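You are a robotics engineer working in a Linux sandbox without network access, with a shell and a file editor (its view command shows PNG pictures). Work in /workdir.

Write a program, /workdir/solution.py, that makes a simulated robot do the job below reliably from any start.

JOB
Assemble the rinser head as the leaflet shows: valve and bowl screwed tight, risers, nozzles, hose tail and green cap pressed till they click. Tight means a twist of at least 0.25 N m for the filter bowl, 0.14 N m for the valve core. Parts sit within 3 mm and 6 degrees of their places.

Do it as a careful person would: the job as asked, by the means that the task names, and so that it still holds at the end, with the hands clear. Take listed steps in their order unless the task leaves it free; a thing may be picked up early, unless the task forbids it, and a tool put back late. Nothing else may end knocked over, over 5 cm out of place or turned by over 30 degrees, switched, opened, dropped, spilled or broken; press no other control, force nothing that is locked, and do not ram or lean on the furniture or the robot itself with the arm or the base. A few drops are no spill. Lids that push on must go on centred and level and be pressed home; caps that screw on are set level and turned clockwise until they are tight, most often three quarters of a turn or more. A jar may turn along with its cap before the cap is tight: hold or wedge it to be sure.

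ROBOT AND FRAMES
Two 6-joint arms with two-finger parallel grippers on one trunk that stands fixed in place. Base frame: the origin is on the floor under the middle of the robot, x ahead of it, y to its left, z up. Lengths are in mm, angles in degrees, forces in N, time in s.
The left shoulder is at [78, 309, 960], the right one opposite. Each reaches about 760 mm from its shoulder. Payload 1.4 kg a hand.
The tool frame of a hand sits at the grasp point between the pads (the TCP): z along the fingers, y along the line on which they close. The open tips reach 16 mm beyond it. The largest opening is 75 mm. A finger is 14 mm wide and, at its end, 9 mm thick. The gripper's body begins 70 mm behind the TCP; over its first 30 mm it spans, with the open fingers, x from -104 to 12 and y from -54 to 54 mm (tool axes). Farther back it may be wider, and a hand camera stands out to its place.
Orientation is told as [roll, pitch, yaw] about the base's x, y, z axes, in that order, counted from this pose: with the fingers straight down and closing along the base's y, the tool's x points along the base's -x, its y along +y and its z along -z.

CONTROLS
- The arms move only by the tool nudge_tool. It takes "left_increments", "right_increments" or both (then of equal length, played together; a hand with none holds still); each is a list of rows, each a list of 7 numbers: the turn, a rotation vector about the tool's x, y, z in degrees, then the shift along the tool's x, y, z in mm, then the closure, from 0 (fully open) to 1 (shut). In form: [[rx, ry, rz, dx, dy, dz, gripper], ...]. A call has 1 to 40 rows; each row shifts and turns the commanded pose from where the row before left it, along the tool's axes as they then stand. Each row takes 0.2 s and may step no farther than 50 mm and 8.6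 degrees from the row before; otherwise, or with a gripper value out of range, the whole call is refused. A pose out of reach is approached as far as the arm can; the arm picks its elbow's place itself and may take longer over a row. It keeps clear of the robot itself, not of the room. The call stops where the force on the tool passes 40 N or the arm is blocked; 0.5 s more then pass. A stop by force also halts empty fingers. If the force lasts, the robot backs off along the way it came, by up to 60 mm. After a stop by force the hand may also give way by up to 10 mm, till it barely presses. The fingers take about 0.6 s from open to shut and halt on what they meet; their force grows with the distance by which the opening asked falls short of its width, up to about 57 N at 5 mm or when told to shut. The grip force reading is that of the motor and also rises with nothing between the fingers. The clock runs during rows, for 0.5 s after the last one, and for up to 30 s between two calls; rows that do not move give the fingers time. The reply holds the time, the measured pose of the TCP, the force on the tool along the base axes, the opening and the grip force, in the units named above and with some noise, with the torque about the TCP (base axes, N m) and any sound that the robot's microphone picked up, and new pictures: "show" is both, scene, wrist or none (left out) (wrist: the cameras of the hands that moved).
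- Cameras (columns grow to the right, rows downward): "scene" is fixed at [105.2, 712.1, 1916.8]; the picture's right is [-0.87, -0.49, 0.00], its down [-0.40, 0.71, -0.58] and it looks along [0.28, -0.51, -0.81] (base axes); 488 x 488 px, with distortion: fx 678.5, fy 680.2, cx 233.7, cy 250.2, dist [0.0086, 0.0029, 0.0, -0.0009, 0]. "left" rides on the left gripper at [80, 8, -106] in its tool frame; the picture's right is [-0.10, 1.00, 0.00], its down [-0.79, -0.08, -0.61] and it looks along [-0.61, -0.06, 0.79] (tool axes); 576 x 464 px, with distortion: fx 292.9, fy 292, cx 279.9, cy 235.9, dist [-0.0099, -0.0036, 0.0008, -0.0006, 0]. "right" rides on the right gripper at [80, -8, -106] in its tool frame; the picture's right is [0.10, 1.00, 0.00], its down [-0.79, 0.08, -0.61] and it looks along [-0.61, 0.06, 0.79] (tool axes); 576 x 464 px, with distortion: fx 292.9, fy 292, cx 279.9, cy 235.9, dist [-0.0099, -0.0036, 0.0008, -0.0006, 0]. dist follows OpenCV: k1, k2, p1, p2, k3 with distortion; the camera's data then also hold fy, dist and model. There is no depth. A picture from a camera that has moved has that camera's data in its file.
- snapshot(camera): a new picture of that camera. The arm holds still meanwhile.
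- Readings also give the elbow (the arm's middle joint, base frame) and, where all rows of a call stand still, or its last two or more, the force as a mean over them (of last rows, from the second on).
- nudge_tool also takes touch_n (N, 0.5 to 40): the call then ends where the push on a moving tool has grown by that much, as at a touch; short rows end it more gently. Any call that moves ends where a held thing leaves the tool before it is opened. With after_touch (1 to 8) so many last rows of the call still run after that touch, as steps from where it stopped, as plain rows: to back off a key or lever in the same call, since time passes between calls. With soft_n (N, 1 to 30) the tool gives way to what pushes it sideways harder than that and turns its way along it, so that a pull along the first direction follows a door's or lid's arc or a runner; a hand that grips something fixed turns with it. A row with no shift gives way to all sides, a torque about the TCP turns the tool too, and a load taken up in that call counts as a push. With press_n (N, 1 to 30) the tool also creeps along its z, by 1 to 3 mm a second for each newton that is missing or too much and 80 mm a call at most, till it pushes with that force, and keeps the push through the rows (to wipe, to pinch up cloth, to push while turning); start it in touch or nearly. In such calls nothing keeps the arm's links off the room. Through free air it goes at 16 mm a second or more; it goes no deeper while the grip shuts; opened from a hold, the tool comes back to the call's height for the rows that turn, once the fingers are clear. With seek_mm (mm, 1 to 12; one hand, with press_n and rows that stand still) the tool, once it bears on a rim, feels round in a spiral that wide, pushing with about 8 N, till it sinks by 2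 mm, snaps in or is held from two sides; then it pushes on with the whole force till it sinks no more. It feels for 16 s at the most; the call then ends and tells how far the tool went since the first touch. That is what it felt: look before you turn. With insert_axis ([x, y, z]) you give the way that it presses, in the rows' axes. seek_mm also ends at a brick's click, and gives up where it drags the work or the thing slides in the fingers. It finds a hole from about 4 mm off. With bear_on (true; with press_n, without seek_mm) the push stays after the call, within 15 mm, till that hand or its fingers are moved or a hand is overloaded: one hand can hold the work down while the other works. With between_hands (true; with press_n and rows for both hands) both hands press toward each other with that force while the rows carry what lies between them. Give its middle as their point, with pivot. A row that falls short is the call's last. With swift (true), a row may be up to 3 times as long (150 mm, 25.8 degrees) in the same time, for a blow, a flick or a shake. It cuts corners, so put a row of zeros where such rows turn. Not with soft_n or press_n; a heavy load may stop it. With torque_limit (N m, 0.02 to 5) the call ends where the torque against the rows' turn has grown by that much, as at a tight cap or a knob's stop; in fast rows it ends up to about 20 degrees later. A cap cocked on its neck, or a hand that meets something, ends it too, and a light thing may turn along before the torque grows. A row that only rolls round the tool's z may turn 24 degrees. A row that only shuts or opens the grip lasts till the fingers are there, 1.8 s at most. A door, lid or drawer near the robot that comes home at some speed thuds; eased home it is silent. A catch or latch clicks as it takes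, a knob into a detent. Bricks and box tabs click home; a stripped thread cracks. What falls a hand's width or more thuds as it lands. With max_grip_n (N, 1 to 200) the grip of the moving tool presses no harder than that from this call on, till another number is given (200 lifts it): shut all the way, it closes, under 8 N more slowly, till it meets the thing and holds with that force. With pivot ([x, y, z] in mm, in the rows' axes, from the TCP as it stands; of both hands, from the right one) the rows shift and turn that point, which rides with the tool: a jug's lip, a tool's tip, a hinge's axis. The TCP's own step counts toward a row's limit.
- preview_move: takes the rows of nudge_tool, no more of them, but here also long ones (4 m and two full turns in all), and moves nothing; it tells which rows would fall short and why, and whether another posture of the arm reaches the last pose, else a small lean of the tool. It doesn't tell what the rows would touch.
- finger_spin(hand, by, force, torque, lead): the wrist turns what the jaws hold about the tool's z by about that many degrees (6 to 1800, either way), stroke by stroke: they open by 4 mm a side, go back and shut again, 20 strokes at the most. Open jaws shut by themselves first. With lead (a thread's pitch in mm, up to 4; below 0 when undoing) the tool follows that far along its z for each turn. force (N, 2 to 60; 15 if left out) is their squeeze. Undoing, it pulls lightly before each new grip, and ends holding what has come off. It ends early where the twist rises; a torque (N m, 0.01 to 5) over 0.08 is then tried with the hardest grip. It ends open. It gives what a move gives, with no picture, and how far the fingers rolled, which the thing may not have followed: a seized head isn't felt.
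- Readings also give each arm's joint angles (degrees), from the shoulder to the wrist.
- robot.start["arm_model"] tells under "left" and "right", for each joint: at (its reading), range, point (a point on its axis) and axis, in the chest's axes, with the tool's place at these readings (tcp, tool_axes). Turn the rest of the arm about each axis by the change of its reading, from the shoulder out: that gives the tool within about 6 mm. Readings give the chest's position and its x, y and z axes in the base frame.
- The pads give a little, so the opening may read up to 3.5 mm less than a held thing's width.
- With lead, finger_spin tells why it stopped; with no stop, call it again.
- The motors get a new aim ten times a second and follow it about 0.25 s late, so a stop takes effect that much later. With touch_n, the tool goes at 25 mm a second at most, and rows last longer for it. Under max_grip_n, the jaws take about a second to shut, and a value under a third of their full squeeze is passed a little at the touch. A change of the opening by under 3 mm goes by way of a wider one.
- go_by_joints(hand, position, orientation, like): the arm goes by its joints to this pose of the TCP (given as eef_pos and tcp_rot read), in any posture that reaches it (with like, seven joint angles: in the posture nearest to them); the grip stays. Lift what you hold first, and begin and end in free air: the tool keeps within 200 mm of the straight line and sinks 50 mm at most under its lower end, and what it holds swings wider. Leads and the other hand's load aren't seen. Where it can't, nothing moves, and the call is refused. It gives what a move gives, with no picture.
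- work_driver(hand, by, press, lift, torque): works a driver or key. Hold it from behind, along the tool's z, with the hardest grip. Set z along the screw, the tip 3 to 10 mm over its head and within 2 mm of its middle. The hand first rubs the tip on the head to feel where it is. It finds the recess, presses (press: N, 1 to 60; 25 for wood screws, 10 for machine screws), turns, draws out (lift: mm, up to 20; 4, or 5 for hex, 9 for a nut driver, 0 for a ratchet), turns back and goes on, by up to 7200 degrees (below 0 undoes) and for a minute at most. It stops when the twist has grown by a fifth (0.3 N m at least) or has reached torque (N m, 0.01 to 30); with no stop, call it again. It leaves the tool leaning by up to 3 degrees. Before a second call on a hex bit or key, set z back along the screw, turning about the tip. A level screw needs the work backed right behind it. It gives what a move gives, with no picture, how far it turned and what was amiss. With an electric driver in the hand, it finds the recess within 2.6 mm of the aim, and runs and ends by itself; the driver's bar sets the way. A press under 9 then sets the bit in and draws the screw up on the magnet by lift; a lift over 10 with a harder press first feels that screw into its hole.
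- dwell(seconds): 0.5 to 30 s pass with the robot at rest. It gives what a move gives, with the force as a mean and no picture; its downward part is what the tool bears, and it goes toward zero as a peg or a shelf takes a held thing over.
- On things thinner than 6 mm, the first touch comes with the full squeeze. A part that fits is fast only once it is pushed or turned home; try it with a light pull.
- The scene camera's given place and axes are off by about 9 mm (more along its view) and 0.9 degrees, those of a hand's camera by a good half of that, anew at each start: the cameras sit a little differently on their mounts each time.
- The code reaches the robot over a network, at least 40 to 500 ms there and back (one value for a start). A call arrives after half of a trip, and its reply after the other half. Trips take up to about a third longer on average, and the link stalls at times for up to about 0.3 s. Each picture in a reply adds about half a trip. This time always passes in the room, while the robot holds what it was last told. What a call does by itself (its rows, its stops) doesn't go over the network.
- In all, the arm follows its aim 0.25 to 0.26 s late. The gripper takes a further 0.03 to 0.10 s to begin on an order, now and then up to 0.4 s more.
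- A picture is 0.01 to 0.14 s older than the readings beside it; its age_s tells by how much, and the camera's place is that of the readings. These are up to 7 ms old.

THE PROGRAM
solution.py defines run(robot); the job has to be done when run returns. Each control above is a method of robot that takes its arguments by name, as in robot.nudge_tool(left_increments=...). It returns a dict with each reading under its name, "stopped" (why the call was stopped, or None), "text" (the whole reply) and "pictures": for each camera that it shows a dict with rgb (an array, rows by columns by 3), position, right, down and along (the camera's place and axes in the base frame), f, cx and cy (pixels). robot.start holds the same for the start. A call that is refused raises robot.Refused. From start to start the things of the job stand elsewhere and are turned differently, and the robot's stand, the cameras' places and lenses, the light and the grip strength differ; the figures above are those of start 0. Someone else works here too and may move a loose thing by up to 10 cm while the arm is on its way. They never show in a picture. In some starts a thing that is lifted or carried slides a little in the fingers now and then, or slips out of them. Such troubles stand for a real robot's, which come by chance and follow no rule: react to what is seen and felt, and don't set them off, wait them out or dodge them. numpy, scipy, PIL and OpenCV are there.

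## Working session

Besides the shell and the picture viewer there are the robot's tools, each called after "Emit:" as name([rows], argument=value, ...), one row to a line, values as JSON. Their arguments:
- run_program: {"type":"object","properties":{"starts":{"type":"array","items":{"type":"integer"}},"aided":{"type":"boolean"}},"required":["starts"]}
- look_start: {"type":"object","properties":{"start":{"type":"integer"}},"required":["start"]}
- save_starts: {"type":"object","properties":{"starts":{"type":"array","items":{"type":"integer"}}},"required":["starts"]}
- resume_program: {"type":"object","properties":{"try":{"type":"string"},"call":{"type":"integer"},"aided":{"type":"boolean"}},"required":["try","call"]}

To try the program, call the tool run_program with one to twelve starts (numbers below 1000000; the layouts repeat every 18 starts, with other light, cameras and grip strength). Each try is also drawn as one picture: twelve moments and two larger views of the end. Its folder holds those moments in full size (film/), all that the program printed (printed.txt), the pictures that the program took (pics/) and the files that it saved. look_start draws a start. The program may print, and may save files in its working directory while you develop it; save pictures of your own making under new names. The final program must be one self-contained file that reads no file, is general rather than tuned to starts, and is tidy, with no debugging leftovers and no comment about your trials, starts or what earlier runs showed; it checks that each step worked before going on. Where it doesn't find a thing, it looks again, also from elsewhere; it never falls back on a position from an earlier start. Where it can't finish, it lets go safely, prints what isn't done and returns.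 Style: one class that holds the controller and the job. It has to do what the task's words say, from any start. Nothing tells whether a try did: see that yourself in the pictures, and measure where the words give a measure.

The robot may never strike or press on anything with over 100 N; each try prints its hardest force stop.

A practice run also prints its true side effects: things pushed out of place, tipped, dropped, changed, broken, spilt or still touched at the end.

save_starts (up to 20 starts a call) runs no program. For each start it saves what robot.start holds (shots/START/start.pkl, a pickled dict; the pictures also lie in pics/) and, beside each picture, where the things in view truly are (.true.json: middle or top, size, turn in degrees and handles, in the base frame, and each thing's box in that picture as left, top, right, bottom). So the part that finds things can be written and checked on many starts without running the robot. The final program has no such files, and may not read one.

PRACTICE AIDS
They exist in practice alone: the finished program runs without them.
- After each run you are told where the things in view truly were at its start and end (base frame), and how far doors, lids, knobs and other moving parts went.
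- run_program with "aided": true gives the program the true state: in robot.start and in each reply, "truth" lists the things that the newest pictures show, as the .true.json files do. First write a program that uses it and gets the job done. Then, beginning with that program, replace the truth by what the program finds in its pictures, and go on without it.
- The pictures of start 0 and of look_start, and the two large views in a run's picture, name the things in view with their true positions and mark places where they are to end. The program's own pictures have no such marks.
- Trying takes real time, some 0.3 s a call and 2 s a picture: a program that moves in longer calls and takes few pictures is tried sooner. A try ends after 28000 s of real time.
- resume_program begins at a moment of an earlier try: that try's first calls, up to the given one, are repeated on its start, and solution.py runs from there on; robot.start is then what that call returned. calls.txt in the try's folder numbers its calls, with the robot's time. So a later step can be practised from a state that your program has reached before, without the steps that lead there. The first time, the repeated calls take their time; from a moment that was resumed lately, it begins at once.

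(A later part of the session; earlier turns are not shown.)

```bash
cd /workdir; ls; ls src dev; wc -l src/*.py; cat dev/exp.py; cat dev/exp_now.py; cat dev/harness.py; cat dev/boot.py
```

```text
cache
dev
pics
runs
shots
solution.py
src
start0
v
dev:
__pycache__
boot.py
br.py
brief.sh
cal.py
calls.py
ck.py
collect_old.py
drv.py
ed.py
em.py
exp.py
exp1.py
exp_full.py
exp_now.py
exp_short.py
fingerfit.py
fnd.py
free.py
harness.py
js.py
kin.py
learn.py
lg.sh
lint.py
man005.pkl
met.py
mfit.py
mock.py
moved.py
mysheet.py
plantest.py
plot.py
portrait.py
prof.py
prof2.py
pv.py
sh.py
shapefit.py
srv.py
tcal.py
touch.py
tower.py
vw.py

src:
a_geometry.py
a_palette.py
b_shapes.py
c_grasps.py
c_vision.py
d_calib.py
e_find.py
f_motion.py
g_plan.py
h_job.py
   150 src/a_geometry.py
    28 src/a_palette.py
   208 src/b_shapes.py
   190 src/c_grasps.py
   387 src/c_vision.py
   178 src/d_calib.py
   146 src/e_find.py
   256 src/f_motion.py
   158 src/g_plan.py
   690 src/h_job.py
  2391 total
START=int(os.getcwd().split('start')[-1].split('_')[0])
MAXSB=10; TLIMIT=2300
class Abort(Exception): pass
def tru(J,kind,near):
    T=[t for t in J.robot.last.get('truth') or [] if KIND.get(t['name'])==kind]
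    if not T: return None
    return min(T,key=lambda t:norm(near-np.array(t['centre'])))
def say(J,part,label,*more):
    t=tru(J,part.kind,middle_of(part)); M=tru(J,'manifold',np.zeros(3))
    if t is None: return log('  ##',label,part.kind,middle_of(part).round(1),*more)
    c=np.array(t['centre'])
    rel=(apply(inv(upright(M)),c)-Z*(DECK+HEIGHT[part.kind]/2)).round(1) if M and norm(c-M['centre'])<170 else ''
    log('  ##',label,part.kind,'err',(middle_of(part)-c).round(1),'tilt %.1f/%d'%(angle_between(part.pose[:3,2],Z),t['tilt']),'yaw',t['yaw'],rel,*more)
class Dev(RinserAssembly):
    def play(s,hand,aims,**o):
        a=s.aim[hand]
        try: return super().play(hand,aims,**o)
        finally:
            fn=sys._getframe(1); chain=[]
            while fn and len(chain)<5: chain.append(fn.f_code.co_name); fn=fn.f_back
            with open('calls.pkl','ab') as f: pickle.dump(dict(n=s.robot.n,hand=hand,aims=np.array([a,*aims]),q=s.joints(hand),tool=s.tool_reading(hand),F=s.reading[hand+'_ft_force'],T=s.reading[hand+'_wrist_torque'],chain=chain,t=s.reading['time_s'],held=s.held[hand] and s.held[hand].kind,stop=s.reading['stopped'],post=np.array(s.posture[hand]),bias=np.array(s.bias[hand]),sense=np.array(s.sense[hand]),true=s.tool(hand)),f)
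    def learn(s,hand,point,meant,share=.8):
        try: return super().learn(hand,point,meant,share)
        except Setback: log('  MISS',meant-apply(s.tool(hand),point),'q',s.joints(hand),'post',s.posture[hand],'F',s.reading[hand+'_ft_force']); raise
    def picture(s,hand):
        s._v=super().picture(hand); return s._v
    def take_bearings(s,view,kinds=LANDMARKS):
        a=s.tool(view.hand)[:3,3]; ok=super().take_bearings(view,kinds); log('  bearings',ok,(s.tool(view.hand)[:3,3]-a).round(1))
        if not ok and len(kinds)==1: save_view(s,view,[('manifold',s.landmarks['manifold'].pose)],'nobear')
        return ok
    def track(s,part,view):
        a=middle_of(part); c=super().track(part,view); say(s,part,'track',(middle_of(part)-a).round(1),'same' if c is not None else 'LOST' if part.lost else 'OTHER')
        save_view(s,view,[(part.kind,part.pose)],'look '+part.kind); return c
    def see_in_hand(s,view):
        p=s.held[view.hand]; b=p.in_hand; f=super().see_in_hand(view); d=untwist(p.in_hand@inv(b))
        p.kind=='nozzle' and s.robot.verbose and log('tipz',(inv(p.in_hand)@[0,0,14.5,1])[:3].round(1)); say(s,p,'held','d',d[[0,1,2,4]].round(1),'q %.2f s %.2f'%(f.quality,f.score)); save_view(s,view,[(p.kind,p.pose)],'held '+p.kind); return f
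    def see_seat(s,view,step):
        P=super().see_seat(view,step); M=s.landmarks['manifold'].pose
        if P is not M: log('  seat',(apply(inv(M)@P,step.place)-step.place).round(1))
        return P
    def see_fitted(s,part,view):
        r=super().see_fitted(part,view); say(s,part,'FITTED','rise',r and round(r,1),'clicks',s.clicks); save_view(s,view,[(part.kind,part.pose)],'fitted '+part.kind); return r
    def notice_gaps(s,view):
        super().notice_gaps(view)
        for p in s.parts:
            if p.lost: say(s,p,'GAP')
    def next_move(s,step):
        m=super().next_move(step); d=lambda T:f"{np.degrees(np.arccos(-T[2,2]*.999999))*np.sign(T[2,0]):.0f}"
        log('MOVE',m.part.kind,m.hand,'final' if m.final else 'to %s'%m.place[:3,3].round(),d(m.pick),'>',d(m.place@m.grasp.pose),'cost %.0f'%m.cost,'t',s.reading['time_s']); return m
    def foot(s,hand,point=None,line=None):
        if point is None: point,line=s.held[hand].in_hand[:3,3],s._m
        return str((apply(s.tool(hand),point)-line).round(1)).replace('  ',' ').replace('[ ','[').replace(' ]',']')
    def dip(s,hand,goal,heights):
        super().dip(hand,goal,heights); s._d.append(s.foot(hand))
    def lower(s,hand,point,most):
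        n=s.robot.n; a=apply(s.tool(hand),point); super().lower(hand,point,most); s._low=f'low {2*(s.robot.n-n)}:{s.foot(hand,point,a)}'
        if hasattr(s,'_d'): s._d.append(s._low)
    def try_seat(s,hand,step,goal,enough):
        s._d=[]; s._m=apply(goal,s.held[hand].in_hand[:3,3]); r=None
        try: r=super().try_seat(hand,step,goal,enough); return r
        finally: log('  TRY',step.kind,r,'n',sum(d[0]=='[' for d in s._d)-1,*s._d[-3 if 'press' not in s._d[-1] else -4:],'clicks',s.clicks); del s._d
    def press(s,hand,point,line,brace,most,clicks):
        n=s.robot.n; super().press(hand,point,line,brace,most,clicks); t=f'press {3+2.5*(s.robot.n-n-1)} {s.foot(hand,point,line)}'
        s._d.append(t) if hasattr(s,'_d') else log('  ',s._low,t,'clicks',s.clicks,'/',clicks)
    def arrive(s,hand,goal,near):
        n=s.robot.n; r=super().arrive(hand,goal,near); log('  arrive',s.robot.n-n,s.foot(hand,np.zeros(3),goal[:3,3])); return r
    def poke(s,part,most):
        log('POKE',part.kind,part.seat[0],most); super().poke(part,most)
    def stroke_for(s,part):
        r=super().stroke_for(part); log('STROKE',r[0],len(r[2])*STROKE_STEP,'lean',angle_between(-r[2][0][:3,2],Z).round(),r[1].pose[:3,3]); return r
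    def stroke(s,hand,tools,strains):
        n=s.robot.n; off=(s.tool(hand)-tools[0])[:3,3].round(1); r=super().stroke(hand,tools,strains); log('  stroke',s.held[hand].turned,'off',off,'calls',s.robot.n-n,np.round(strains,2),r); return r
    def go_on(s):
        if s.reading['time_s']>TLIMIT: raise Abort()
        n=len(s.steps_left())
        if n!=getattr(s,'_left',n) and not any(s.held.values()): s._left=n; mark(s,f'step {12-n}')
        s._left=n
        try: return super().go_on()
        except Setback as e:
            log('SETBACK',e,'|',' '.join(f.name for f in traceback.extract_tb(e.__traceback__)[2:]),'t',s.reading['time_s']); s._sb=getattr(s,'_sb',0)+1
            if s._sb>=MAXSB: raise Abort()
            raise
    def look_over(s): log('LOOKOVER'); super().look_over()
    def inspect(s,part): log('INSPECT',part.kind); return super().inspect(part)
    def lookout(s,hand,part,tool):
        r=super().lookout(hand,part,tool); a=norm(untwist(inv(r)@tool)[3:])
        if a>1 or r[2,3]-tool[2,3]>70: log('  lookout',round(a),round(r[2,3]-tool[2,3]))
        return r
    def look_for(s,kind,near=None):
        log('LOOKFOR',kind,near); r=super().look_for(kind,near); r and say(s,s.parts[-1],'found'); return r
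    def __getstate__(s): return {}
def begin(robot):
    J=Dev(robot); robot.verbose=0
    if restore(J) is None:
        views=J.survey()
        for kind,count in PARTS.items(): J.parts+=J.search(kind,views,count)
        log('FOUND',len(J.parts),[(p.kind,round(angle_between(p.pose[:3,2],Z))) for p in J.parts if p.pose[2,2]<.999])
        for s in J.sightings: slim(s.view,{})
        J.sightings=[]; mark(J,'survey',views=views); del views
    else:
        for p in J.fitted(): p.step=next(t for t in LEAFLET if t.kind==p.kind and norm(t.place-p.step.place)<1e-6)
    return J
def mark(J,name,**extra):
    J.play('right',[J.aim['right']]); J.__dict__.pop('_v',0); checkpoint(J,name,**extra)
exec(open('/workdir/dev/exp_now.py').read())
def experiment(robot):
    J=begin(robot)
    try: J.assemble()
    except Setback as e: log('GAVE UP',e)
    except Abort: log('ABORT t',J.reading['time_s']); return
    J.finish(); log('END clicks',J.clicks,'left',len(J.steps_left()),'t',J.reading['time_s'])
exec(open('/workdir/dev/boot.py').read())
import builtins,traceback,copy
_log=open('log.txt','a')
def log(*a): builtins.print(*a,file=_log,flush=True)
STD=('eef_pos','tcp_rot','ft_force','mean force','wrist_torque','finger_gap','finger_force','joint angles','elbow','joints allow','chest ','time_s','stops so far')
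class Proxy:
    def __init__(s,robot): s.r=robot; s.start=robot.start; s.Refused=robot.Refused; s.n=0; s.J=None; s.truth={}; s.note(robot.start); s.last=robot.start; s.verbose=1
    def note(s,r):
        for t in r.get('truth') or []: pass
        if r.get('truth'): s.seen=r['truth']
    def __getattr__(s,name):
        f=getattr(s.r,name)
        def call(**k):
            r=f(**k); s.n+=1; s.note(r)
            h=k.get('hand') or ('left' if 'left_increments' in k else 'right')
            if name=='preview_move': log(f'[{s.n}] preview',r['text']); return r
            s.last=r; fn=sys._getframe(1); chain=[]
            while fn and len(chain)<4:
                if fn.f_code.co_name not in('play','follow','call','run','<module>'): chain.append(fn.f_code.co_name)
                fn=fn.f_back
            ex=[l for l in r['text'].split('\n') if l.strip() and not any(x in l[:25] for x in STD) and not l.startswith('truth')]
            opts={a:b for a,b in k.items() if not a.endswith('increments') and a not in('hand','show')}
            rows=len(k.get(h+'_increments',[]))
            if s.verbose or (r['stopped'] and 'torque' not in r['stopped']) or any('heard' in e for e in ex): log(f"[{s.n}] {r['time_s']} {'<'.join(chain[:2])} {h[0]}{rows} {opts or ''} F={r[h+'_ft_force']} g={r[h+'_finger_gap']}/{r[h+'_finger_force']}",*([e[:300] for e in ex] or [r['stopped'] or '']))
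            return r
        return call
def keyof(r): return np.r_[r['time_s'],r['left_eef_pos'],r['right_eef_pos']]
def slim(o,seen):
    "drops big arrays from views"
    if isinstance(o,Record) and hasattr(o,'rgb') and id(o) not in seen:
        seen[id(o)]=(o,{k:o.__dict__.pop(k) for k in('colours','bench','clear','edges') if k in o.__dict__})
def checkpoint(J,name,**extra):
    seen={}
    for v in [s.view for s in J.sightings]+list(extra.get('views',[]))+list(getattr(J,'views',[])): slim(v,seen)
    d={k:v for k,v in J.__dict__.items() if k not in('robot','reading')}
    f=f'/workdir/cache/ck/{os.path.basename(os.getcwd())}_{J.robot.n}_{os.getpid()}'
    pickle.dump((d,extra,J.robot.n),open(f+'.pkl','wb')); np.save(f+'.npy',keyof(J.reading))
    for o,kept in seen.values(): o.__dict__.update(kept)
    log(f'CHECKPOINT {name} call {J.robot.n}')
def restore(J):
    if J.reading['time_s']==0: return None
    fs=sorted(glob.glob('/workdir/cache/ck/*.npy'),key=lambda f:(norm(np.load(f)-keyof(J.reading)).round(1),-os.path.getmtime(f)))
    d,extra,n=pickle.load(open(fs[0][:-4]+'.pkl','rb')); log('RESTORED',fs[0],norm(np.load(fs[0])-keyof(J.reading)))
    J.__dict__.update(d); J.robot.n=n
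    for v in getattr(J,'views',[]): e=v.eye; J.develop(v); v.eye=e; v.bench=over_bench(v,J.inland)
    return extra
def truth_pose(t):
    k=KIND[t['name']]
    if t['tilt']<1: return upright(t)
    return frame(t['centre'])@turn(Z*t['yaw'])@turn(Y*t['tilt'])@shift(z=-HEIGHT[k]/2)
_shots=[0]
def save_view(J,v,things=(),label='',z=1.5,box=None):
    _shots[0]+=1; name=f'{J.robot.n:04d}_{label}'.replace(' ','_')
    os.makedirs('my',exist_ok=True)
    cv2.imwrite(f'my/{name}.jpg',overlay(v,things,z,box,1.2,name)[...,::-1])
    d={k:x for k,x in v.__dict__.items() if k not in('colours','bench','clear','rgb','edges')}
    pickle.dump((d,cv2.imencode('.png',v.rgb)[1],list(things),J.mount(v.hand),J.cloth[v.hand],J.robot.last.get('truth')),open(f'my/{name}.pkl','wb'))
exec(open('/workdir/dev/exp.py').read())
def run(robot):
    t0=time.process_time()
    try: experiment(Proxy(robot))
    except Exception: log(traceback.format_exc()); print('EXC')
    import resource; log('cpu',round(time.process_time()-t0),'rss',resource.getrusage(0).ru_maxrss//1024)
import sys,os; sys.path.insert(0,'/workdir/dev')
import pickle,time,glob
def assemble(): return ''.join(open(f).read() for f in sorted(glob.glob('/workdir/src/[a-z]_*.py')))
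_src=assemble(); _fn=f'/tmp/rinser_{os.getpid()}.py'; open(_fn,'w').write(_src); exec(compile(_src,_fn,'exec'))
cv2.setNumThreads(1)
import vw
np.set_printoptions(precision=2,suppress=True,linewidth=200)
KIND={'rinser manifold':'manifold','bowl seal':'seal','filter cartridge':'cartridge','spray bar':'bar','filter bowl':'bowl','hose tail':'tail','valve core':'core','valve cap':'cap','riser pipe':'riser','spray nozzle':'nozzle','rinser parts board':'board'}
def runname(s): return f'00{6 if s<9 else 7}_start{s}'
def load(s):
    P=vw.pics(runname(s)); J=RinserAssembly(Record(start=P[0][3])); V=[]; T={}
    for i,c,p,r in P:
        if 'cmd' in r: J.aim={h:frame(*r['cmd'][h]) for h in HANDS}
        if c!='scene': J.reading=r; v=J.raw_view(c); v.tag=r.get('tag'); V.append(v)
        for t in r.get('truth',[]):
            if t['name'] in KIND and not any(k[0]==KIND[t['name']] and norm(np.subtract(k[1],t['centre']))<8 for k in T): T[KIND[t['name']],tuple(t['centre'])]=t
    return J,V,[dict(t,kind=k[0]) for k,t in T.items()]
def overlay(v,things,z=2,box=None,gain=1,label=None):
    im=cv2.resize(np.clip(v.rgb*float(gain),0,255).astype(np.uint8),None,fx=z,fy=z,interpolation=cv2.INTER_CUBIC)
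    for kind,pose in things:
        pts=outline(SHAPES[kind],(inv(pose)@v.eye)[:3,3])[0]
        for u in pixels_of(v,apply(pose,pts)):
            if np.abs(u).max()<2000: cv2.circle(im,tuple(np.round((u+.5)*z-.5).astype(int)),1 if z>1.5 else 0,(255,0,255),-1)
    if box is not None:
        c,w=box; u=np.round((pixels_of(v,c)+.5)*z).astype(int); im=cv2.getRectSubPix(im,(int(w*z),int(w*z)),(float(u[0]),float(u[1])))
    im=np.ascontiguousarray(im[::-1,::-1])
    if label is not None: cv2.putText(im,str(label),(3,12),0,0.45,(80,255,80),1)
    return im
def pmap(f,items):
    import multiprocessing as mp
    with mp.get_context('fork').Pool(2) as p: return p.map(f,items,1)
def upright(t): return planar(*t['centre'][:2],t['foot_top_z'][0],t['yaw'])
def tcache(s): return pickle.load(open(f'/workdir/cache/t{s}.pkl','rb'))
PAINT=dict(cloth=(60,45,60),wood=(150,120,80),grey=(110,120,130),blue=(40,100,255),brass=(255,120,0),steel=(255,0,255),black=(0,0,0),white=(255,255,255),yellow=(255,255,0),red=(255,0,0),glass=(0,200,200),green=(0,220,0),brown=(70,30,0),navy=(0,0,120))
def painted(v): return np.clip(np.tensordot(v.colours/255,np.array([PAINT[n] for n in COLOUR],float),(0,0))*(.4+.6*v.clear[...,None]),0,255).astype(np.uint8)[::-1,::-1]
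def load_shot(f,colours=False):
    d,png,things,mount,cloth,truth=pickle.load(open(f,'rb')); v=Record(**d); v.rgb=cv2.imdecode(png,1); v.clear=clear_of_gripper(v,mount); v.mount=mount; v.truth=truth
    if colours: v.colours=colour_shares(v.rgb,cloth); v.bench=over_bench(v,None); v.edges=edge_field(v.rgb)
    return v,things
```

```bash
cd /workdir; cat src/h_job.py
```

```text
    # ------------------------------------------------------------ keeping track of things

    def take_bearings(self, view, kinds=LANDMARKS):
        """Corrects where a hand is thought to be by the nearest landmark that shows well in its view."""
        doubt = 2 * sum(self.eye_doubt(view)) + np.diag([2, 2, 1, 0.02, 0.02, 0.02])
        known = [self.landmarks[kind] for kind in kinds if kind in self.landmarks]
        tip = self.tool(view.hand)[:3, 3]
        known.sort(key=lambda thing: norm(thing.pose[:3, 3] - tip))
        for reaches, thing in itertools.product(((8,), (18, 11, 7)), known):
            fit = self.sight(SHAPES[thing.kind], view, thing.pose, doubt, (*reaches, 4, 3, 2, 1.5, 1.5), self.parts)
            change = thing.pose @ inv(fit.pose)
            good = fit.matched > 24 and fit.quality > np.interp(fit.matched, (25, 50), (0.62, 0.44))
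            if good and norm(apply(change, tip) - tip) < 10:
                self.fix[view.hand], view.eye = change @ self.fix[view.hand], change @ view.eye
                return True
        return False

    def face_manifold(self, view, strictly=False):
        """Takes bearings from the manifold, which has to be found again if it does not show where it was."""
        if not self.take_bearings(view, ["manifold"]):
            self.landmarks["manifold"].lost = True
            raise self.balked(view.hand, "the manifold is not where it was")
        if strictly:
            self.notice_gaps(view)
            if any(part.lost for part in self.fitted()):
                raise Setback("a fitted part does not show")

    def views_of(self, point, distance):
        """Yields views of a point from ever other sides, with an empty hand where one can get there."""
        relief, taken = self.relief(self.held.values()), []
        options = []
        for hand, swing, lean in itertools.product(HANDS, range(-90, 91, 30), range(-15, 46, 15)):
            pose = tool_pose(point, heading(point - SHOULDER[hand]) + swing, lean) @ shift(z=-distance)
            margin = joint_margin(self.motors_for(hand, pose))
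            if margin > 3 and room_on(relief, pose[None], hand_at(FULL_GAP), HAND[:, 3])[0] > 25:
                cost = abs(lean) / 15 + abs(swing) / 90 + 10 / margin + 9 * bool(self.held[hand])
                options.append((cost + norm(self.tool(hand)[:3, 3] - point) / 250, hand, pose))
        for _, hand, pose in sorted(options, key=lambda option: option[0]):
            if all(angle_between(pose[:3, 0], other[:3, 0]) > 55 for other in taken):
                taken.append(pose)
                self.gap[hand] = self.gap[hand] if self.held[hand] else FULL_GAP
                self.travel(hand, pose)
                view = self.picture(hand)
                self.take_bearings(view)
                yield view

    def look_round(self, kind, spot):
        """A part of a kind, not yet known, that close views show round a spot: in a list, or none."""
        views = []
        for view in itertools.islice(self.views_of(spot, 190), 3):
            views.append(view)
            found = self.search(kind, views, 1, spot, 170) if len(views) > 1 else []
            if found and self.credit(found[0]) > 0:
                return found
        for view in views:
            view.bench = over_bench(view, self.inland, BENCH[1, 0] + 60)
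        return self.search(kind, views, 1, spot, 170) or self.search(kind, views, 1, spot, 170, PROPPED[kind])

    def look_for(self, kind):
        """Looks over the bench for one more part of a kind, till it shows plainly; returns whether it is found."""
        found = []
        for y, x in itertools.product((-110, 110, 330, -330), (420, 600)):
            if not any(self.credit(part) > 0.3 for part in found):
                found += self.look_round(kind, np.array([x, y, TABLE]))
        self.parts += sorted(found, key=self.credit)[-1:]
        return bool(found)

    def look_again(self, part):
        """Forgets where a part was, and looks for it round there."""
        self.parts = [other for other in self.parts if other is not part]
        found = self.look_round(part.kind, np.r_[middle_of(part)[:2], TABLE])
        self.parts += [other for other in found if self.credit(other) > 0]
        self.forgotten.append(part)

    def find_manifold(self):
        """Finds the manifold again after it has been moved."""
        manifold = self.landmarks["manifold"]
        for view in self.views_of(manifold.pose[:3, 3], 210):
            fits = [fit_shape(SHAPES["manifold"], [view], lambda x, pose=pose: pose @ planar(x[0], x[1], x[2], x[3]),
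                              [10, 10, 2, 4], (14, 7, 4, 3, 2, 1.5), self.parts)
                    for pose in [manifold.pose, *search_flat("manifold", view)]]
            best = max(fits, key=lambda fit: fit.matched)
            if best.matched > 100 and best.quality > 0.55:
                manifold.pose, manifold.lost = shift(z=TABLE - best.pose[2, 3]) @ best.pose, False
                for part in self.fitted():
                    part.pose = manifold.pose @ frame(part.seat)
                return
        raise Missing("the manifold is nowhere to be seen")

    def notice_gaps(self, view):
        """Marks as lost the parts that the view should show and does not."""
        places = np.array([shift(dx, dy) for dx in range(-8, 9, 4) for dy in range(-8, 9, 4)])
        hidden = [COVERS.get(part.kind, ()) for part in self.fitted()]
        for part in self.parts:
            plain = part.seat is None or part.step.manner != "screw" and not any(part.kind in kinds for kinds in hidden)
            if plain and norm(middle_of(part) - view.eye[:3, 3]) < 320:
                net, area = colour_match(part.kind, places @ part.pose, [view], self.things([part]))
                part.lost = part.lost or (area > 150 and net.max() < -0.55 * area)

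    def track(self, part, view):
        """Fits a loose part anew to a close view; returns how far it has shifted, or None if it lies otherwise."""
        middle, least = middle_of(part), LEAST_SCORE.get(part.kind, 0.9) - 0.25
        screens = self.screens_near(middle, SIZE[part.kind], [part])
        resting = abs(self.rested(part.kind, part.pose)[2, 3] - part.pose[2, 3]) < 1.5
        same = self.refined(part.kind, part.pose, [view], screens, 0 if resting else 1)
        other = self.identify(part.kind, [view], np.r_[middle[:2], self.floor_under(middle)], [part])
        best = other if other and other.score > max(same.score + 0.25, least) else same
        if best.score < least:
            part.lost = True
            return None
        change, part.pose = best.pose @ inv(part.pose), best.pose
        return change if best is same and norm(apply(change, middle) - middle) < 8 else None

    def see_in_hand(self, view):
        """Measures how the held part sits between the fingers, where it may have slid or swivelled."""
        part, tool = self.held[view.hand], view.eye @ inv(self.mount(view.hand))
        views = [whole(view)]

        def fitted(guess, doubt):
            fit = fit_shape(SHAPES[part.kind], views, lambda x: tool @ twist(x) @ guess, doubt, (3, 3, 2, 1.5, 1.5))
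            moved = untwist(inv(tool) @ fit.pose @ inv(part.gripped))
            fit.worth = rated(part.kind, fit, views).score - 0.025 * norm(moved[:3]) - 0.016 * norm(moved[3:])
            fit.worth += 0.5 * jet_shown(fit.pose, views) if part.kind == "nozzle" else 0
            return fit

        steps = np.array([(dx, 0, dz) for dx in np.arange(-12, 12.1, 1.2) for dz in np.arange(-14, 14.1, 1.4)])
        swivels, slides = np.arange(-42, 43, 6), np.array([frame(step) for step in steps])
        guesses = np.array([slides @ turn(Y * swivel) @ part.gripped for swivel in swivels])
        match = match_map(part.kind, tool @ guesses, views) - 0.01 * norm(steps, axis=1)
        same, steady = fitted(part.gripped, [1.5, 0.6, 1, 1, 1, 1]), len(swivels) // 2
        fits = [fitted(guesses[row, match[row].argmax()], [2, 0.6, 2, 1, 1 if row == steady else 3, 1])
                for row in {steady, *np.argsort(0.003 * np.abs(swivels) - match.max(1))[:3]}]
        best = max([same, *fits], key=lambda fit: fit.worth + 0.05 * (fit is same))
        part.pose, part.in_hand = best.pose, inv(tool) @ best.pose
        if best.worth > same.worth + 0.25:
            part.gripped = part.in_hand
        return best

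    def see_seat(self, view, step):
        """The frame of the manifold as what carries the step's seat has it, which may stand a little askew."""
        hosts = [part for part in self.fitted() if abs(part.seat[2] + HEIGHT[part.kind] - step.mouth) < 3]
        shape = [Record(**{**vars(solid), "middle": solid.middle + part.seat})
                 for part in hosts for solid in SHAPES[part.kind]]
        manifold = self.landmarks["manifold"].pose
        if not shape:
            return manifold
        fit = fit_shape(shape, [view], lambda x: manifold @ frame(step.place) @ planar(*x) @ frame(-step.place),
                        [1.5, 1.5, 0.5, 0.7], (5, 3, 2, 1.5), [p for p in self.things(hosts) if p.kind != "board"])
        return fit.pose if fit.matched > 25 and fit.quality > 0.4 else manifold

    def see_fitted(self, part, view):
        """The height over its seat at which a fitted part shows, or None if it does not show there."""
        manifold, views = self.landmarks["manifold"].pose, [whole(view)]
        screens = self.screens_near(middle_of(part), 30, [part])
        poses = np.array([manifold @ frame(part.seat + Z * rise) for rise in np.arange(-8, 12.1, 0.5)])
        pose = poses[match_map(part.kind, [poses], views, screens).argmax()]
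        fit = fit_shape(SHAPES[part.kind], views, lambda x: pose @ frame(x), [0.5, 0.5, 3], (3, 2, 1.5), screens)
        shown = rated(part.kind, fit, views, screens).score > LEAST_SCORE.get(part.kind, 0.9) - 0.35
        return (inv(manifold) @ fit.pose)[2, 3] - part.seat[2] if shown else None

    def inspect(self, part):
        """The height over its seat at which a fitted part shows from one of several sides, or None."""
        rises = (self.see_fitted(part, view) for view in itertools.islice(self.views_of(middle_of(part), 110), 3))
        return next((rise for rise in rises if rise is not None), None)

    # ------------------------------------------------------------ picking up and putting down

    def way_back(self, tool):
        """The way back from a tool pose along which the camera keeps the part in sight, per mm of height."""
        return tool[:3, 2] / tool[2, 2] if tool[2, 0] > 0.1 and tool[2, 2] < -0.5 else Z

    def opening(self, part, tool, width):
        """The widest useful opening of the fingers round a part that keeps them clear of other things."""
        relief = self.relief([part])
        gaps = np.minimum(width + 2 * np.array([10, 8, 6, LEAST_SPARE]), FULL_GAP)
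        rooms = np.array([room_on(relief, tool[None], hand_at(gap + 3), HAND[:, 3])[0] for gap in gaps])
        return gaps[np.argmax(rooms >= min(rooms.max(), 4) - 0.5)]

    def grip(self, hand, part, width):
        """Shuts the fingers on a part and makes sure that they have it."""
        opening = self.gap[hand]
        self.set_gap(hand, 0, max_grip_n=SQUEEZE.get(part.kind, 200))
        if not -6 < self.reading[hand + "_finger_gap"] - width < 3.5:
            self.set_gap(hand, opening)
            part.lost = True
            raise self.balked(hand, f"the fingers missed the {part.kind}")
        self.held[hand], part.width = part, width
        part.in_hand = inv(self.tool(hand)) @ part.pose

    def lookout(self, hand, part, tool):
        """A pose over a grasp from which the camera sees the part steeply, and past whatever stands round it."""
        middle, relief, ways = middle_of(part), self.relief(), []
        points, screens = apply(part.pose, SKIN[part.kind].points[::4]), self.screens_near(middle, 80, [part])
        for ease, swing, rise in itertools.product((0, 12, 24, 36, 48), (0, -35, 35), (55, 80)):
            turned = frame(middle) @ turn(Z * swing) @ turn(tool[:3, 1] * ease) @ frame(-middle) @ tool
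            pose = frame(self.way_back(turned) * rise) @ turned
            eye = pose @ self.mount(hand)
            if not ways or (joint_margin(self.motors_for(hand, pose)) > 1
                            and room_on(relief, pose[None], hand_at(self.gap[hand]), HAND[:, 3])[0] > 12):
                slant = max(angle_between(eye[:3, 3] - middle, Z) - 48, 0)
                hidden = screened(screens, points, Record(eye=eye)).mean()
                ways.append((12 * hidden + (slant / 10) ** 2 + ease / 20 + abs(swing) / 18 + rise / 25, pose))
        return min(ways, key=lambda way: way[0])[1]

    def pick(self, move):
        """Looks at a part from just above, and lifts it if it still lies as the move has it."""
        hand, part, way = move.hand, move.part, self.way_back(move.pick)
        self.gap[hand], self.goal[hand] = min(move.grasp.width + 30, FULL_GAP), move.pick
        lookout = self.lookout(hand, part, move.pick)
        self.travel(hand, lookout)
        view = self.picture(hand)
        sure = self.take_bearings(view)
        change = self.track(part, view)
        if sure:
            self.notice_gaps(view)
        if part.lost:
            raise self.balked(hand, f"the {part.kind} does not show where it was")
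        if change is None or any(other.lost for other in self.parts):
            return False
        goal = change @ move.pick
        if norm(lookout[:3, :3] - move.pick[:3, :3]) > 0.1:
            self.go(hand, frame(way * 45) @ goal)
        self.gap[hand] = self.opening(part, goal, move.grasp.width)
        self.approach(hand, goal, way, (30, 22, 12, 5))
        self.arrive(hand, shift(z=-BITE.get(part.kind, 0)) @ goal, np.array(GRASP_LEEWAY.get(part.kind, (2.2, 2.5, 3.5))))
        self.grip(hand, part, move.grasp.width)
        part.in_hand = part.gripped = centred(inv(self.tool(hand)) @ goal @ inv(move.grasp.pose), move.grasp)
        self.follow(hand, self.sweep(hand, [self.posture[hand], self.raised(hand, goal, 35)], 12))
        self.see_in_hand(self.picture(hand))
        return True

    def best_hold(self, hand, poses, fitting=False):
        """Which of these poses the held part can best be brought to as it sits in the fingers, or None."""
        part = self.held[hand]
        grasp = Record(pose=inv(part.in_hand), width=part.width, fits=True)
        cost = self.hold_costs(hand, [grasp], poses, self.relief([part]), fitting, leeway=2.5)[0][0]
        return poses[cost.argmin()] if np.isfinite(cost.min()) else None

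    def put(self, hand, place=None):
        """Sets the held part down: at the place if it still can be, else wherever there is room."""
        part = self.held[hand]

        def choices():
            if place is not None:
                yield spins_of(part.kind, place)
            relief = self.relief([part])
            for stance in (np.eye(4), turn(Y * 90))[:1 if part.kind in ("bar", "seal") else 2]:
< truncated lines 248-388 >
...)) and step.kind not in STIFF_FITS:
            self.press(hand, foot, end, step.brace, 15, len(self.clicking()))
        elif step.kind not in STIFF_FITS:
            self.push(hand, foot, (4, 3), 1)
        self.release(hand)
        view = self.picture(hand)
        if self.take_bearings(view, ["manifold"]):
            self.notice_gaps(view)
        if step.kind == "seal":
            view = self.flatten(part, view)
        clicked = step.manner == "click" and self.clicks >= len(self.clicking())
        part.lost = self.see_fitted(part, view) is None and not clicked

    def clicking(self):
        """The fitted parts that have to click, the newest first."""
        parts = [part for part in self.fitted() if part.step.manner == "click"]
        return sorted(parts, key=lambda part: [step is part.step for step in LEAFLET].index(True), reverse=True)

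    def poke(self, top, most, gap=0.0, brace=0.0):
        """Presses with the fingertips on a point of what is built, each time from another side if there is one."""
        top, relief, ways = apply(self.landmarks["manifold"].pose, top), self.relief(), []
        for hand, swing, lean in itertools.product(HANDS, range(-105, 106, 15), range(-20, 46, 5)):
            tip = np.array([np.clip(-lean / 3, -4, 4), 0, 14.5])
            tool = tool_pose(top, heading(top - SHOULDER[hand]) + swing, lean) @ frame(-tip)
            margin = joint_margin(self.motors_for(hand, np.array([tool, shift(z=40) @ tool]))).min()
            if margin > 1:
                room = room_on(relief, (shift(z=4) @ tool)[None], hand_at(gap)[8:], HAND[8:, 3])[0]
                cost = (lean / 12) ** 2 + abs(swing) / 60 + 12 / margin + max(5 - room, 0) ** 2
                ways.append((cost + self.bad_record(hand, tool), hand, tool, tip))
        if not ways:
            return
        _, hand, tool, tip = min(ways, key=lambda way: way[0])
        self.gap[hand], self.goal[hand] = 40.0, tool
        self.travel(hand, shift(z=45) @ tool)
        self.face_manifold(self.picture(hand), True)
        self.gap[hand] = gap
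        self.approach(hand, tool, Z, (28, 20, 13, 9), tip)
        self.lower(hand, tip, 20)
        if abs(apply(self.tool(hand), tip)[2] - top[2] - 2) < 7:
            self.press(hand, tip, top, brace, most, len(self.clicking()))
        self.spoilt[hand].append(tool)
        self.push(hand, tip, (3, 0), 1)
        self.follow(hand, self.sweep(hand, [self.posture[hand], self.raised(hand, tool, 45)], 12))

    def pokes(self):
        """Yields ways to press the parts that click, beginning with those that were fitted last.

        A hard push tends to lever the risers out of their clicks; a light one on the bar's middle brings them back.
        """
        parts, pops = self.clicking(), None
        fresh = [part for part in parts if not part.secured]
        bars = [part.seat + Z * HEIGHT["bar"] for part in self.fitted() if part.kind == "bar"]
        for most, group in ((19, fresh), (26, fresh), (19, parts), (29, parts)):
            for part in group:
                if bars and part.kind == "riser":
                    yield bars[0] + X * np.copysign(50, part.seat[0]), most
                else:
                    yield part.seat + Z * HEIGHT[part.kind], most, POKE_GAP.get(part.kind, 0.0), part.step.brace
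                if bars and pops != self.pops:
                    pops = self.pops
                    yield bars[0], 14

    def secure(self):
        """Presses the parts that click, one after another, till all their clicks have taken."""
        parts = self.clicking()
        for way in self.pokes():
            if self.clicks + self.excused >= len(parts):
                break
            self.poke(*way)
        self.excused = max(len(parts) - self.clicks, 0)
        for part in parts:
            part.secured = True

    def flatten(self, seal, view):
        """Presses the seal down where it hangs on the rim of the neck; returns the last view of it."""
        sides = [turn(Z * side) for side in range(0, 360, 30)]
        lies = [np.eye(4), *(side @ shift(-1.5, 0, 6.7) @ turn(-Y * 17) for side in sides)]
        places = np.array([shift(dx, dy) for dx in (-1.5, 0, 1.5) for dy in (-1.5, 0, 1.5)])
        for _ in range(3):
            flat, *hanging = match_map("seal", [places @ seal.pose @ lie for lie in lies], [whole(view)],
                                       self.screens_near(middle_of(seal), 30, [seal])).max(1)
            if max(hanging) < max(flat + 0.06, 0.7):
                break
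            self.poke(seal.seat + apply(sides[np.argmax(hanging)], np.array([19.5, 0, 14])), 8)
            view = next(self.views_of(middle_of(seal), 80), view)
        return view

    # ------------------------------------------------------------ screwing

    def stroke_for(self, part):
        """The hand and its tool poses for the longest easy clockwise stroke on a fitted part."""
        relief, ways, aloft = self.relief([part]), [], HAND[:, 2] < -5
        grasps = [grasp for grasp in GRASPS[part.kind]
                  if grasp.fits and grasp.pose[2, 2] < -0.6 and apply(grasp.pose, 16 * Z)[2] > 16.5]
        poses = np.array([part.pose @ turn(-Z * spin) for spin in range(0, 360, STROKE_STEP)])
        for hand in HANDS:
            costs, tools = self.hold_costs(hand, grasps, poses, relief)
            for grasp, cost, row in zip(grasps, costs, tools):
                free, points = np.isfinite(cost), hand_at(min(grasp.width + 20, FULL_GAP))[aloft]
                if free.any():
                    room = room_on(relief, shift(z=-THREAD_DEPTH) @ row[free], points, HAND[aloft, 3])
                    cost[free] += (np.maximum(10 - room, 0) / 2.5) ** 2
                order = np.roll(np.arange(len(cost)), -cost.argmax())
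                for easy, run in itertools.groupby(order, lambda k, cost=cost: cost[k] < 12):
                    run = list(run)
                    if easy and len(run) > 5:
                        ways.append((cost[run].mean() + grasp.cost + 300 / len(run), hand, grasp, row[run]))
        if not ways:
            raise Setback(f"no grasp can turn the {part.kind}")
        return min(ways, key=lambda way: way[0])[1:]

    def twist_on(self, hand, part):
        """The twist with which the held part resists a clockwise turn."""
        lever = (self.tool(hand)[:3, 3] - part.pose[:3, 3]) / 1000
        return (self.reading[hand + "_wrist_torque"] + np.cross(lever, self.reading[hand + "_ft_force"]))[2]

    def stroke(self, hand, tools, strains):
        """Turns the held part through the tool poses, ever more warily; returns whether it is tight.

        It is when the twist is well over what is needed, or stays over it while the fingers slip. A push from above
        keeps the manifold from turning along.
        """
        part, path = self.held[hand], self.motors_for(hand, tools)
        foot, needed = part.in_hand[:3, 3], part.step.twist_needed
        loads = np.array([self.load(hand, foot, -SCREW_PUSH * Z, q) for q in path])
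        self.follow(hand, path[[0, 0]], np.outer((0.5, 1), loads[0]))
        at, tight = 0, False
        while at < len(path) - 1 and not tight:
            degrees = STROKE_STEP if strains else 12 if part.turned > 0.75 * part.step.turn else 32
            ahead = slice(at + 1, min(at + 1 + degrees // STROKE_STEP, len(path)))
            if self.follow(hand, path[ahead], loads[ahead]):
                raise self.balked(hand, f"the {hand} hand met something")
            part.turned, at = part.turned + STROKE_STEP * (ahead.stop - ahead.start), ahead.stop - 1
            strain = self.twist_on(hand, part)
            if strain > 0.17:
                strains.append(strain)
            elif at > 4:
                strains.clear()
            tight = strain > 1.4 * needed + 0.18 or sum(past > needed + 0.1 for past in strains) > 7
        return tight

    def tighten(self, part):
        """Screws a part down stroke by stroke till it is tight."""
        hand, grasp, tools = self.stroke_for(part)
        way, strains, manifold = self.way_back(tools[0]), [], self.landmarks["manifold"]
        self.gap[hand] = opening = self.opening(part, tools[0], grasp.width)
        self.goal[hand] = tools[0]
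        self.travel(hand, frame(way * 55) @ tools[0])
        self.face_manifold(self.picture(hand))
        self.approach(hand, tools[0], way, (30, 20, 10, 4))
        start = part.seat[2]
        while part.turned < 1.8 * part.step.turn:
            lowered = shift(z=part.seat[2] - start) @ tools
            self.arrive(hand, lowered[0], np.array([2.5, 2.5, 2.5]))
            self.grip(hand, part, grasp.width)
            tight = self.stroke(hand, lowered, strains)
            part.seat = part.step.place - Z * THREAD_DEPTH * min(part.turned / part.step.turn, 1)
            part.pose = manifold.pose @ frame(part.seat)
            self.push(hand, part.in_hand[:3, 3], (SCREW_PUSH / 2, 0), 2)
            if tight:
                self.release(hand)
                again, part.stuck_at = part.turned < part.stuck_at + 60, part.turned
                if part.turned < (0.5 if again else 0.85) * part.step.turn:
                    raise self.balked(hand, f"the {part.kind} jams before it is home")
                part.tight = True
                self.face_manifold(self.picture(hand), True)
                return
            self.held[hand] = None
            self.set_gap(hand, opening)
            self.follow(hand, self.motors_for(hand, lowered[::3][::-1]))
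            self.restate_aim(hand)
        self.draw_back(hand)
        part.step, part.seat = None, None
        raise Setback(f"the {part.kind} does not take its thread")

    # ------------------------------------------------------------ the job

    def look_over(self):
        """Looks at what is built from two sides, and marks as lost what does not show in its place."""
        manifold = self.landmarks["manifold"]
        self.shaken, manifold.lost = False, True
        for view in itertools.islice(self.views_of(apply(manifold.pose, Z * 60), 150), 2):
            if self.take_bearings(view, ["manifold"]):
                manifold.lost = False
                self.notice_gaps(view)

    def tidy_up(self):
        """Empties the hands, and finds again whatever is not where it was thought to be."""
        for hand in HANDS:
            part = self.held[hand]
            if part and part.seat is not None:
                self.release(hand)
            elif part:
                self.put(hand)
        if self.shaken and self.fitted() and not self.landmarks["manifold"].lost:
            self.look_over()
        if self.landmarks["manifold"].lost:
            self.find_manifold()
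        for part in [part for part in self.parts if part.lost]:
            if part.seat is not None and self.inspect(part) is not None:
                part.lost = False
            else:
                self.look_again(part)

    def part_for(self, step):
        return next((part for part in self.fitted() if part.step is step), None)

    def steps_left(self):
        return [step for step in LEAFLET
                if not self.part_for(step) or step.manner == "screw" and not self.part_for(step).tight]

    def advance(self, step):
        """Does the next thing that a step of the leaflet needs."""
        if self.part_for(step):
            self.tighten(self.part_for(step))
        elif any(part.kind == step.kind for part in self.loose()):
            move = self.next_move(step)
            if self.pick(move):
                if move.final:
                    self.fit(move.hand, step)
                else:
                    self.put(move.hand, move.place)
        else:
            part = self.take_as_fitted(Record(kind=step.kind, lost=False), step)
            if self.inspect(part) is not None:
                self.parts.append(part)
            elif not self.look_for(step.kind):
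                raise Missing(f"a {step.kind} is nowhere to be seen")

    def go_on(self):
        """Does the next thing that the job needs; returns whether there was any.

        Pressing an outer nozzle lifts the far riser out of its click, and the inner ones press it back.
        """
        self.tidy_up()
        steps = self.steps_left()
        if not steps or steps[0].kind != "nozzle" and not self.part_for(steps[0]):
            self.secure()
        if steps:
            self.checked = False
            self.advance(steps[0])
        elif not self.checked:
            self.shaken = self.checked = True
        else:
            return False
        return True

    def assemble(self):
        """Works through the leaflet, trying anew after each setback, till it is done or no more headway is made."""
        least_left, troubles = len(LEAFLET), []
        while self.reading["time_s"] < TIME_LIMIT:
            try:
                troubles.append(Setback("it takes too many moves"))
                if not self.go_on():
                    return
            except Setback as setback:
                troubles[-1] = setback
            if len(self.steps_left()) < least_left:
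                least_left, troubles = len(self.steps_left()), []
            if len(troubles) > PATIENCE or sum(isinstance(trouble, Missing) for trouble in troubles) > 2:
                raise troubles[-1]
        raise Setback("the time is up")

    def take_stock(self):
        """Looks over the bench and finds the manifold and the parts."""
        views = self.survey()
        if "manifold" not in self.landmarks:
            raise Missing("the manifold is nowhere to be seen")
        for kind, count in PARTS.items():
            self.parts += self.search(kind, views, count)
        for kind, count in PARTS.items():
            lacking = count - sum(part.kind == kind for part in self.parts)
            self.parts += self.search(kind, views, lacking, lenience=0.25) if lacking else []
        self.sightings.clear()

    def finish(self):
        """Lets go of whatever is held, and takes both hands clear."""
        for hand in HANDS:
            try:
                if self.held[hand]:
                    (self.put if self.held[hand].seat is None else self.release)(hand)
                self.travel(hand, PARK[hand])
            except Setback as setback:
                print(f"The {hand} hand is not clear: {setback}.")

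    def work(self):
        """Does the job, and tells how far it got."""
        try:
            self.take_stock()
            self.assemble()
        except Setback as setback:
            print(f"Stopped: {setback}.")
        self.finish()
        if self.steps_left():
            print(f"Not done: {', '.join(step.kind for step in self.steps_left())}.")
        elif self.clicks < len(self.clicking()):
            print(f"Only {self.clicks} of {len(self.clicking())} parts were heard to click.")
        else:
            print("The rinser head is assembled.")


def run(robot):
    RinserAssembly(robot).work()
```

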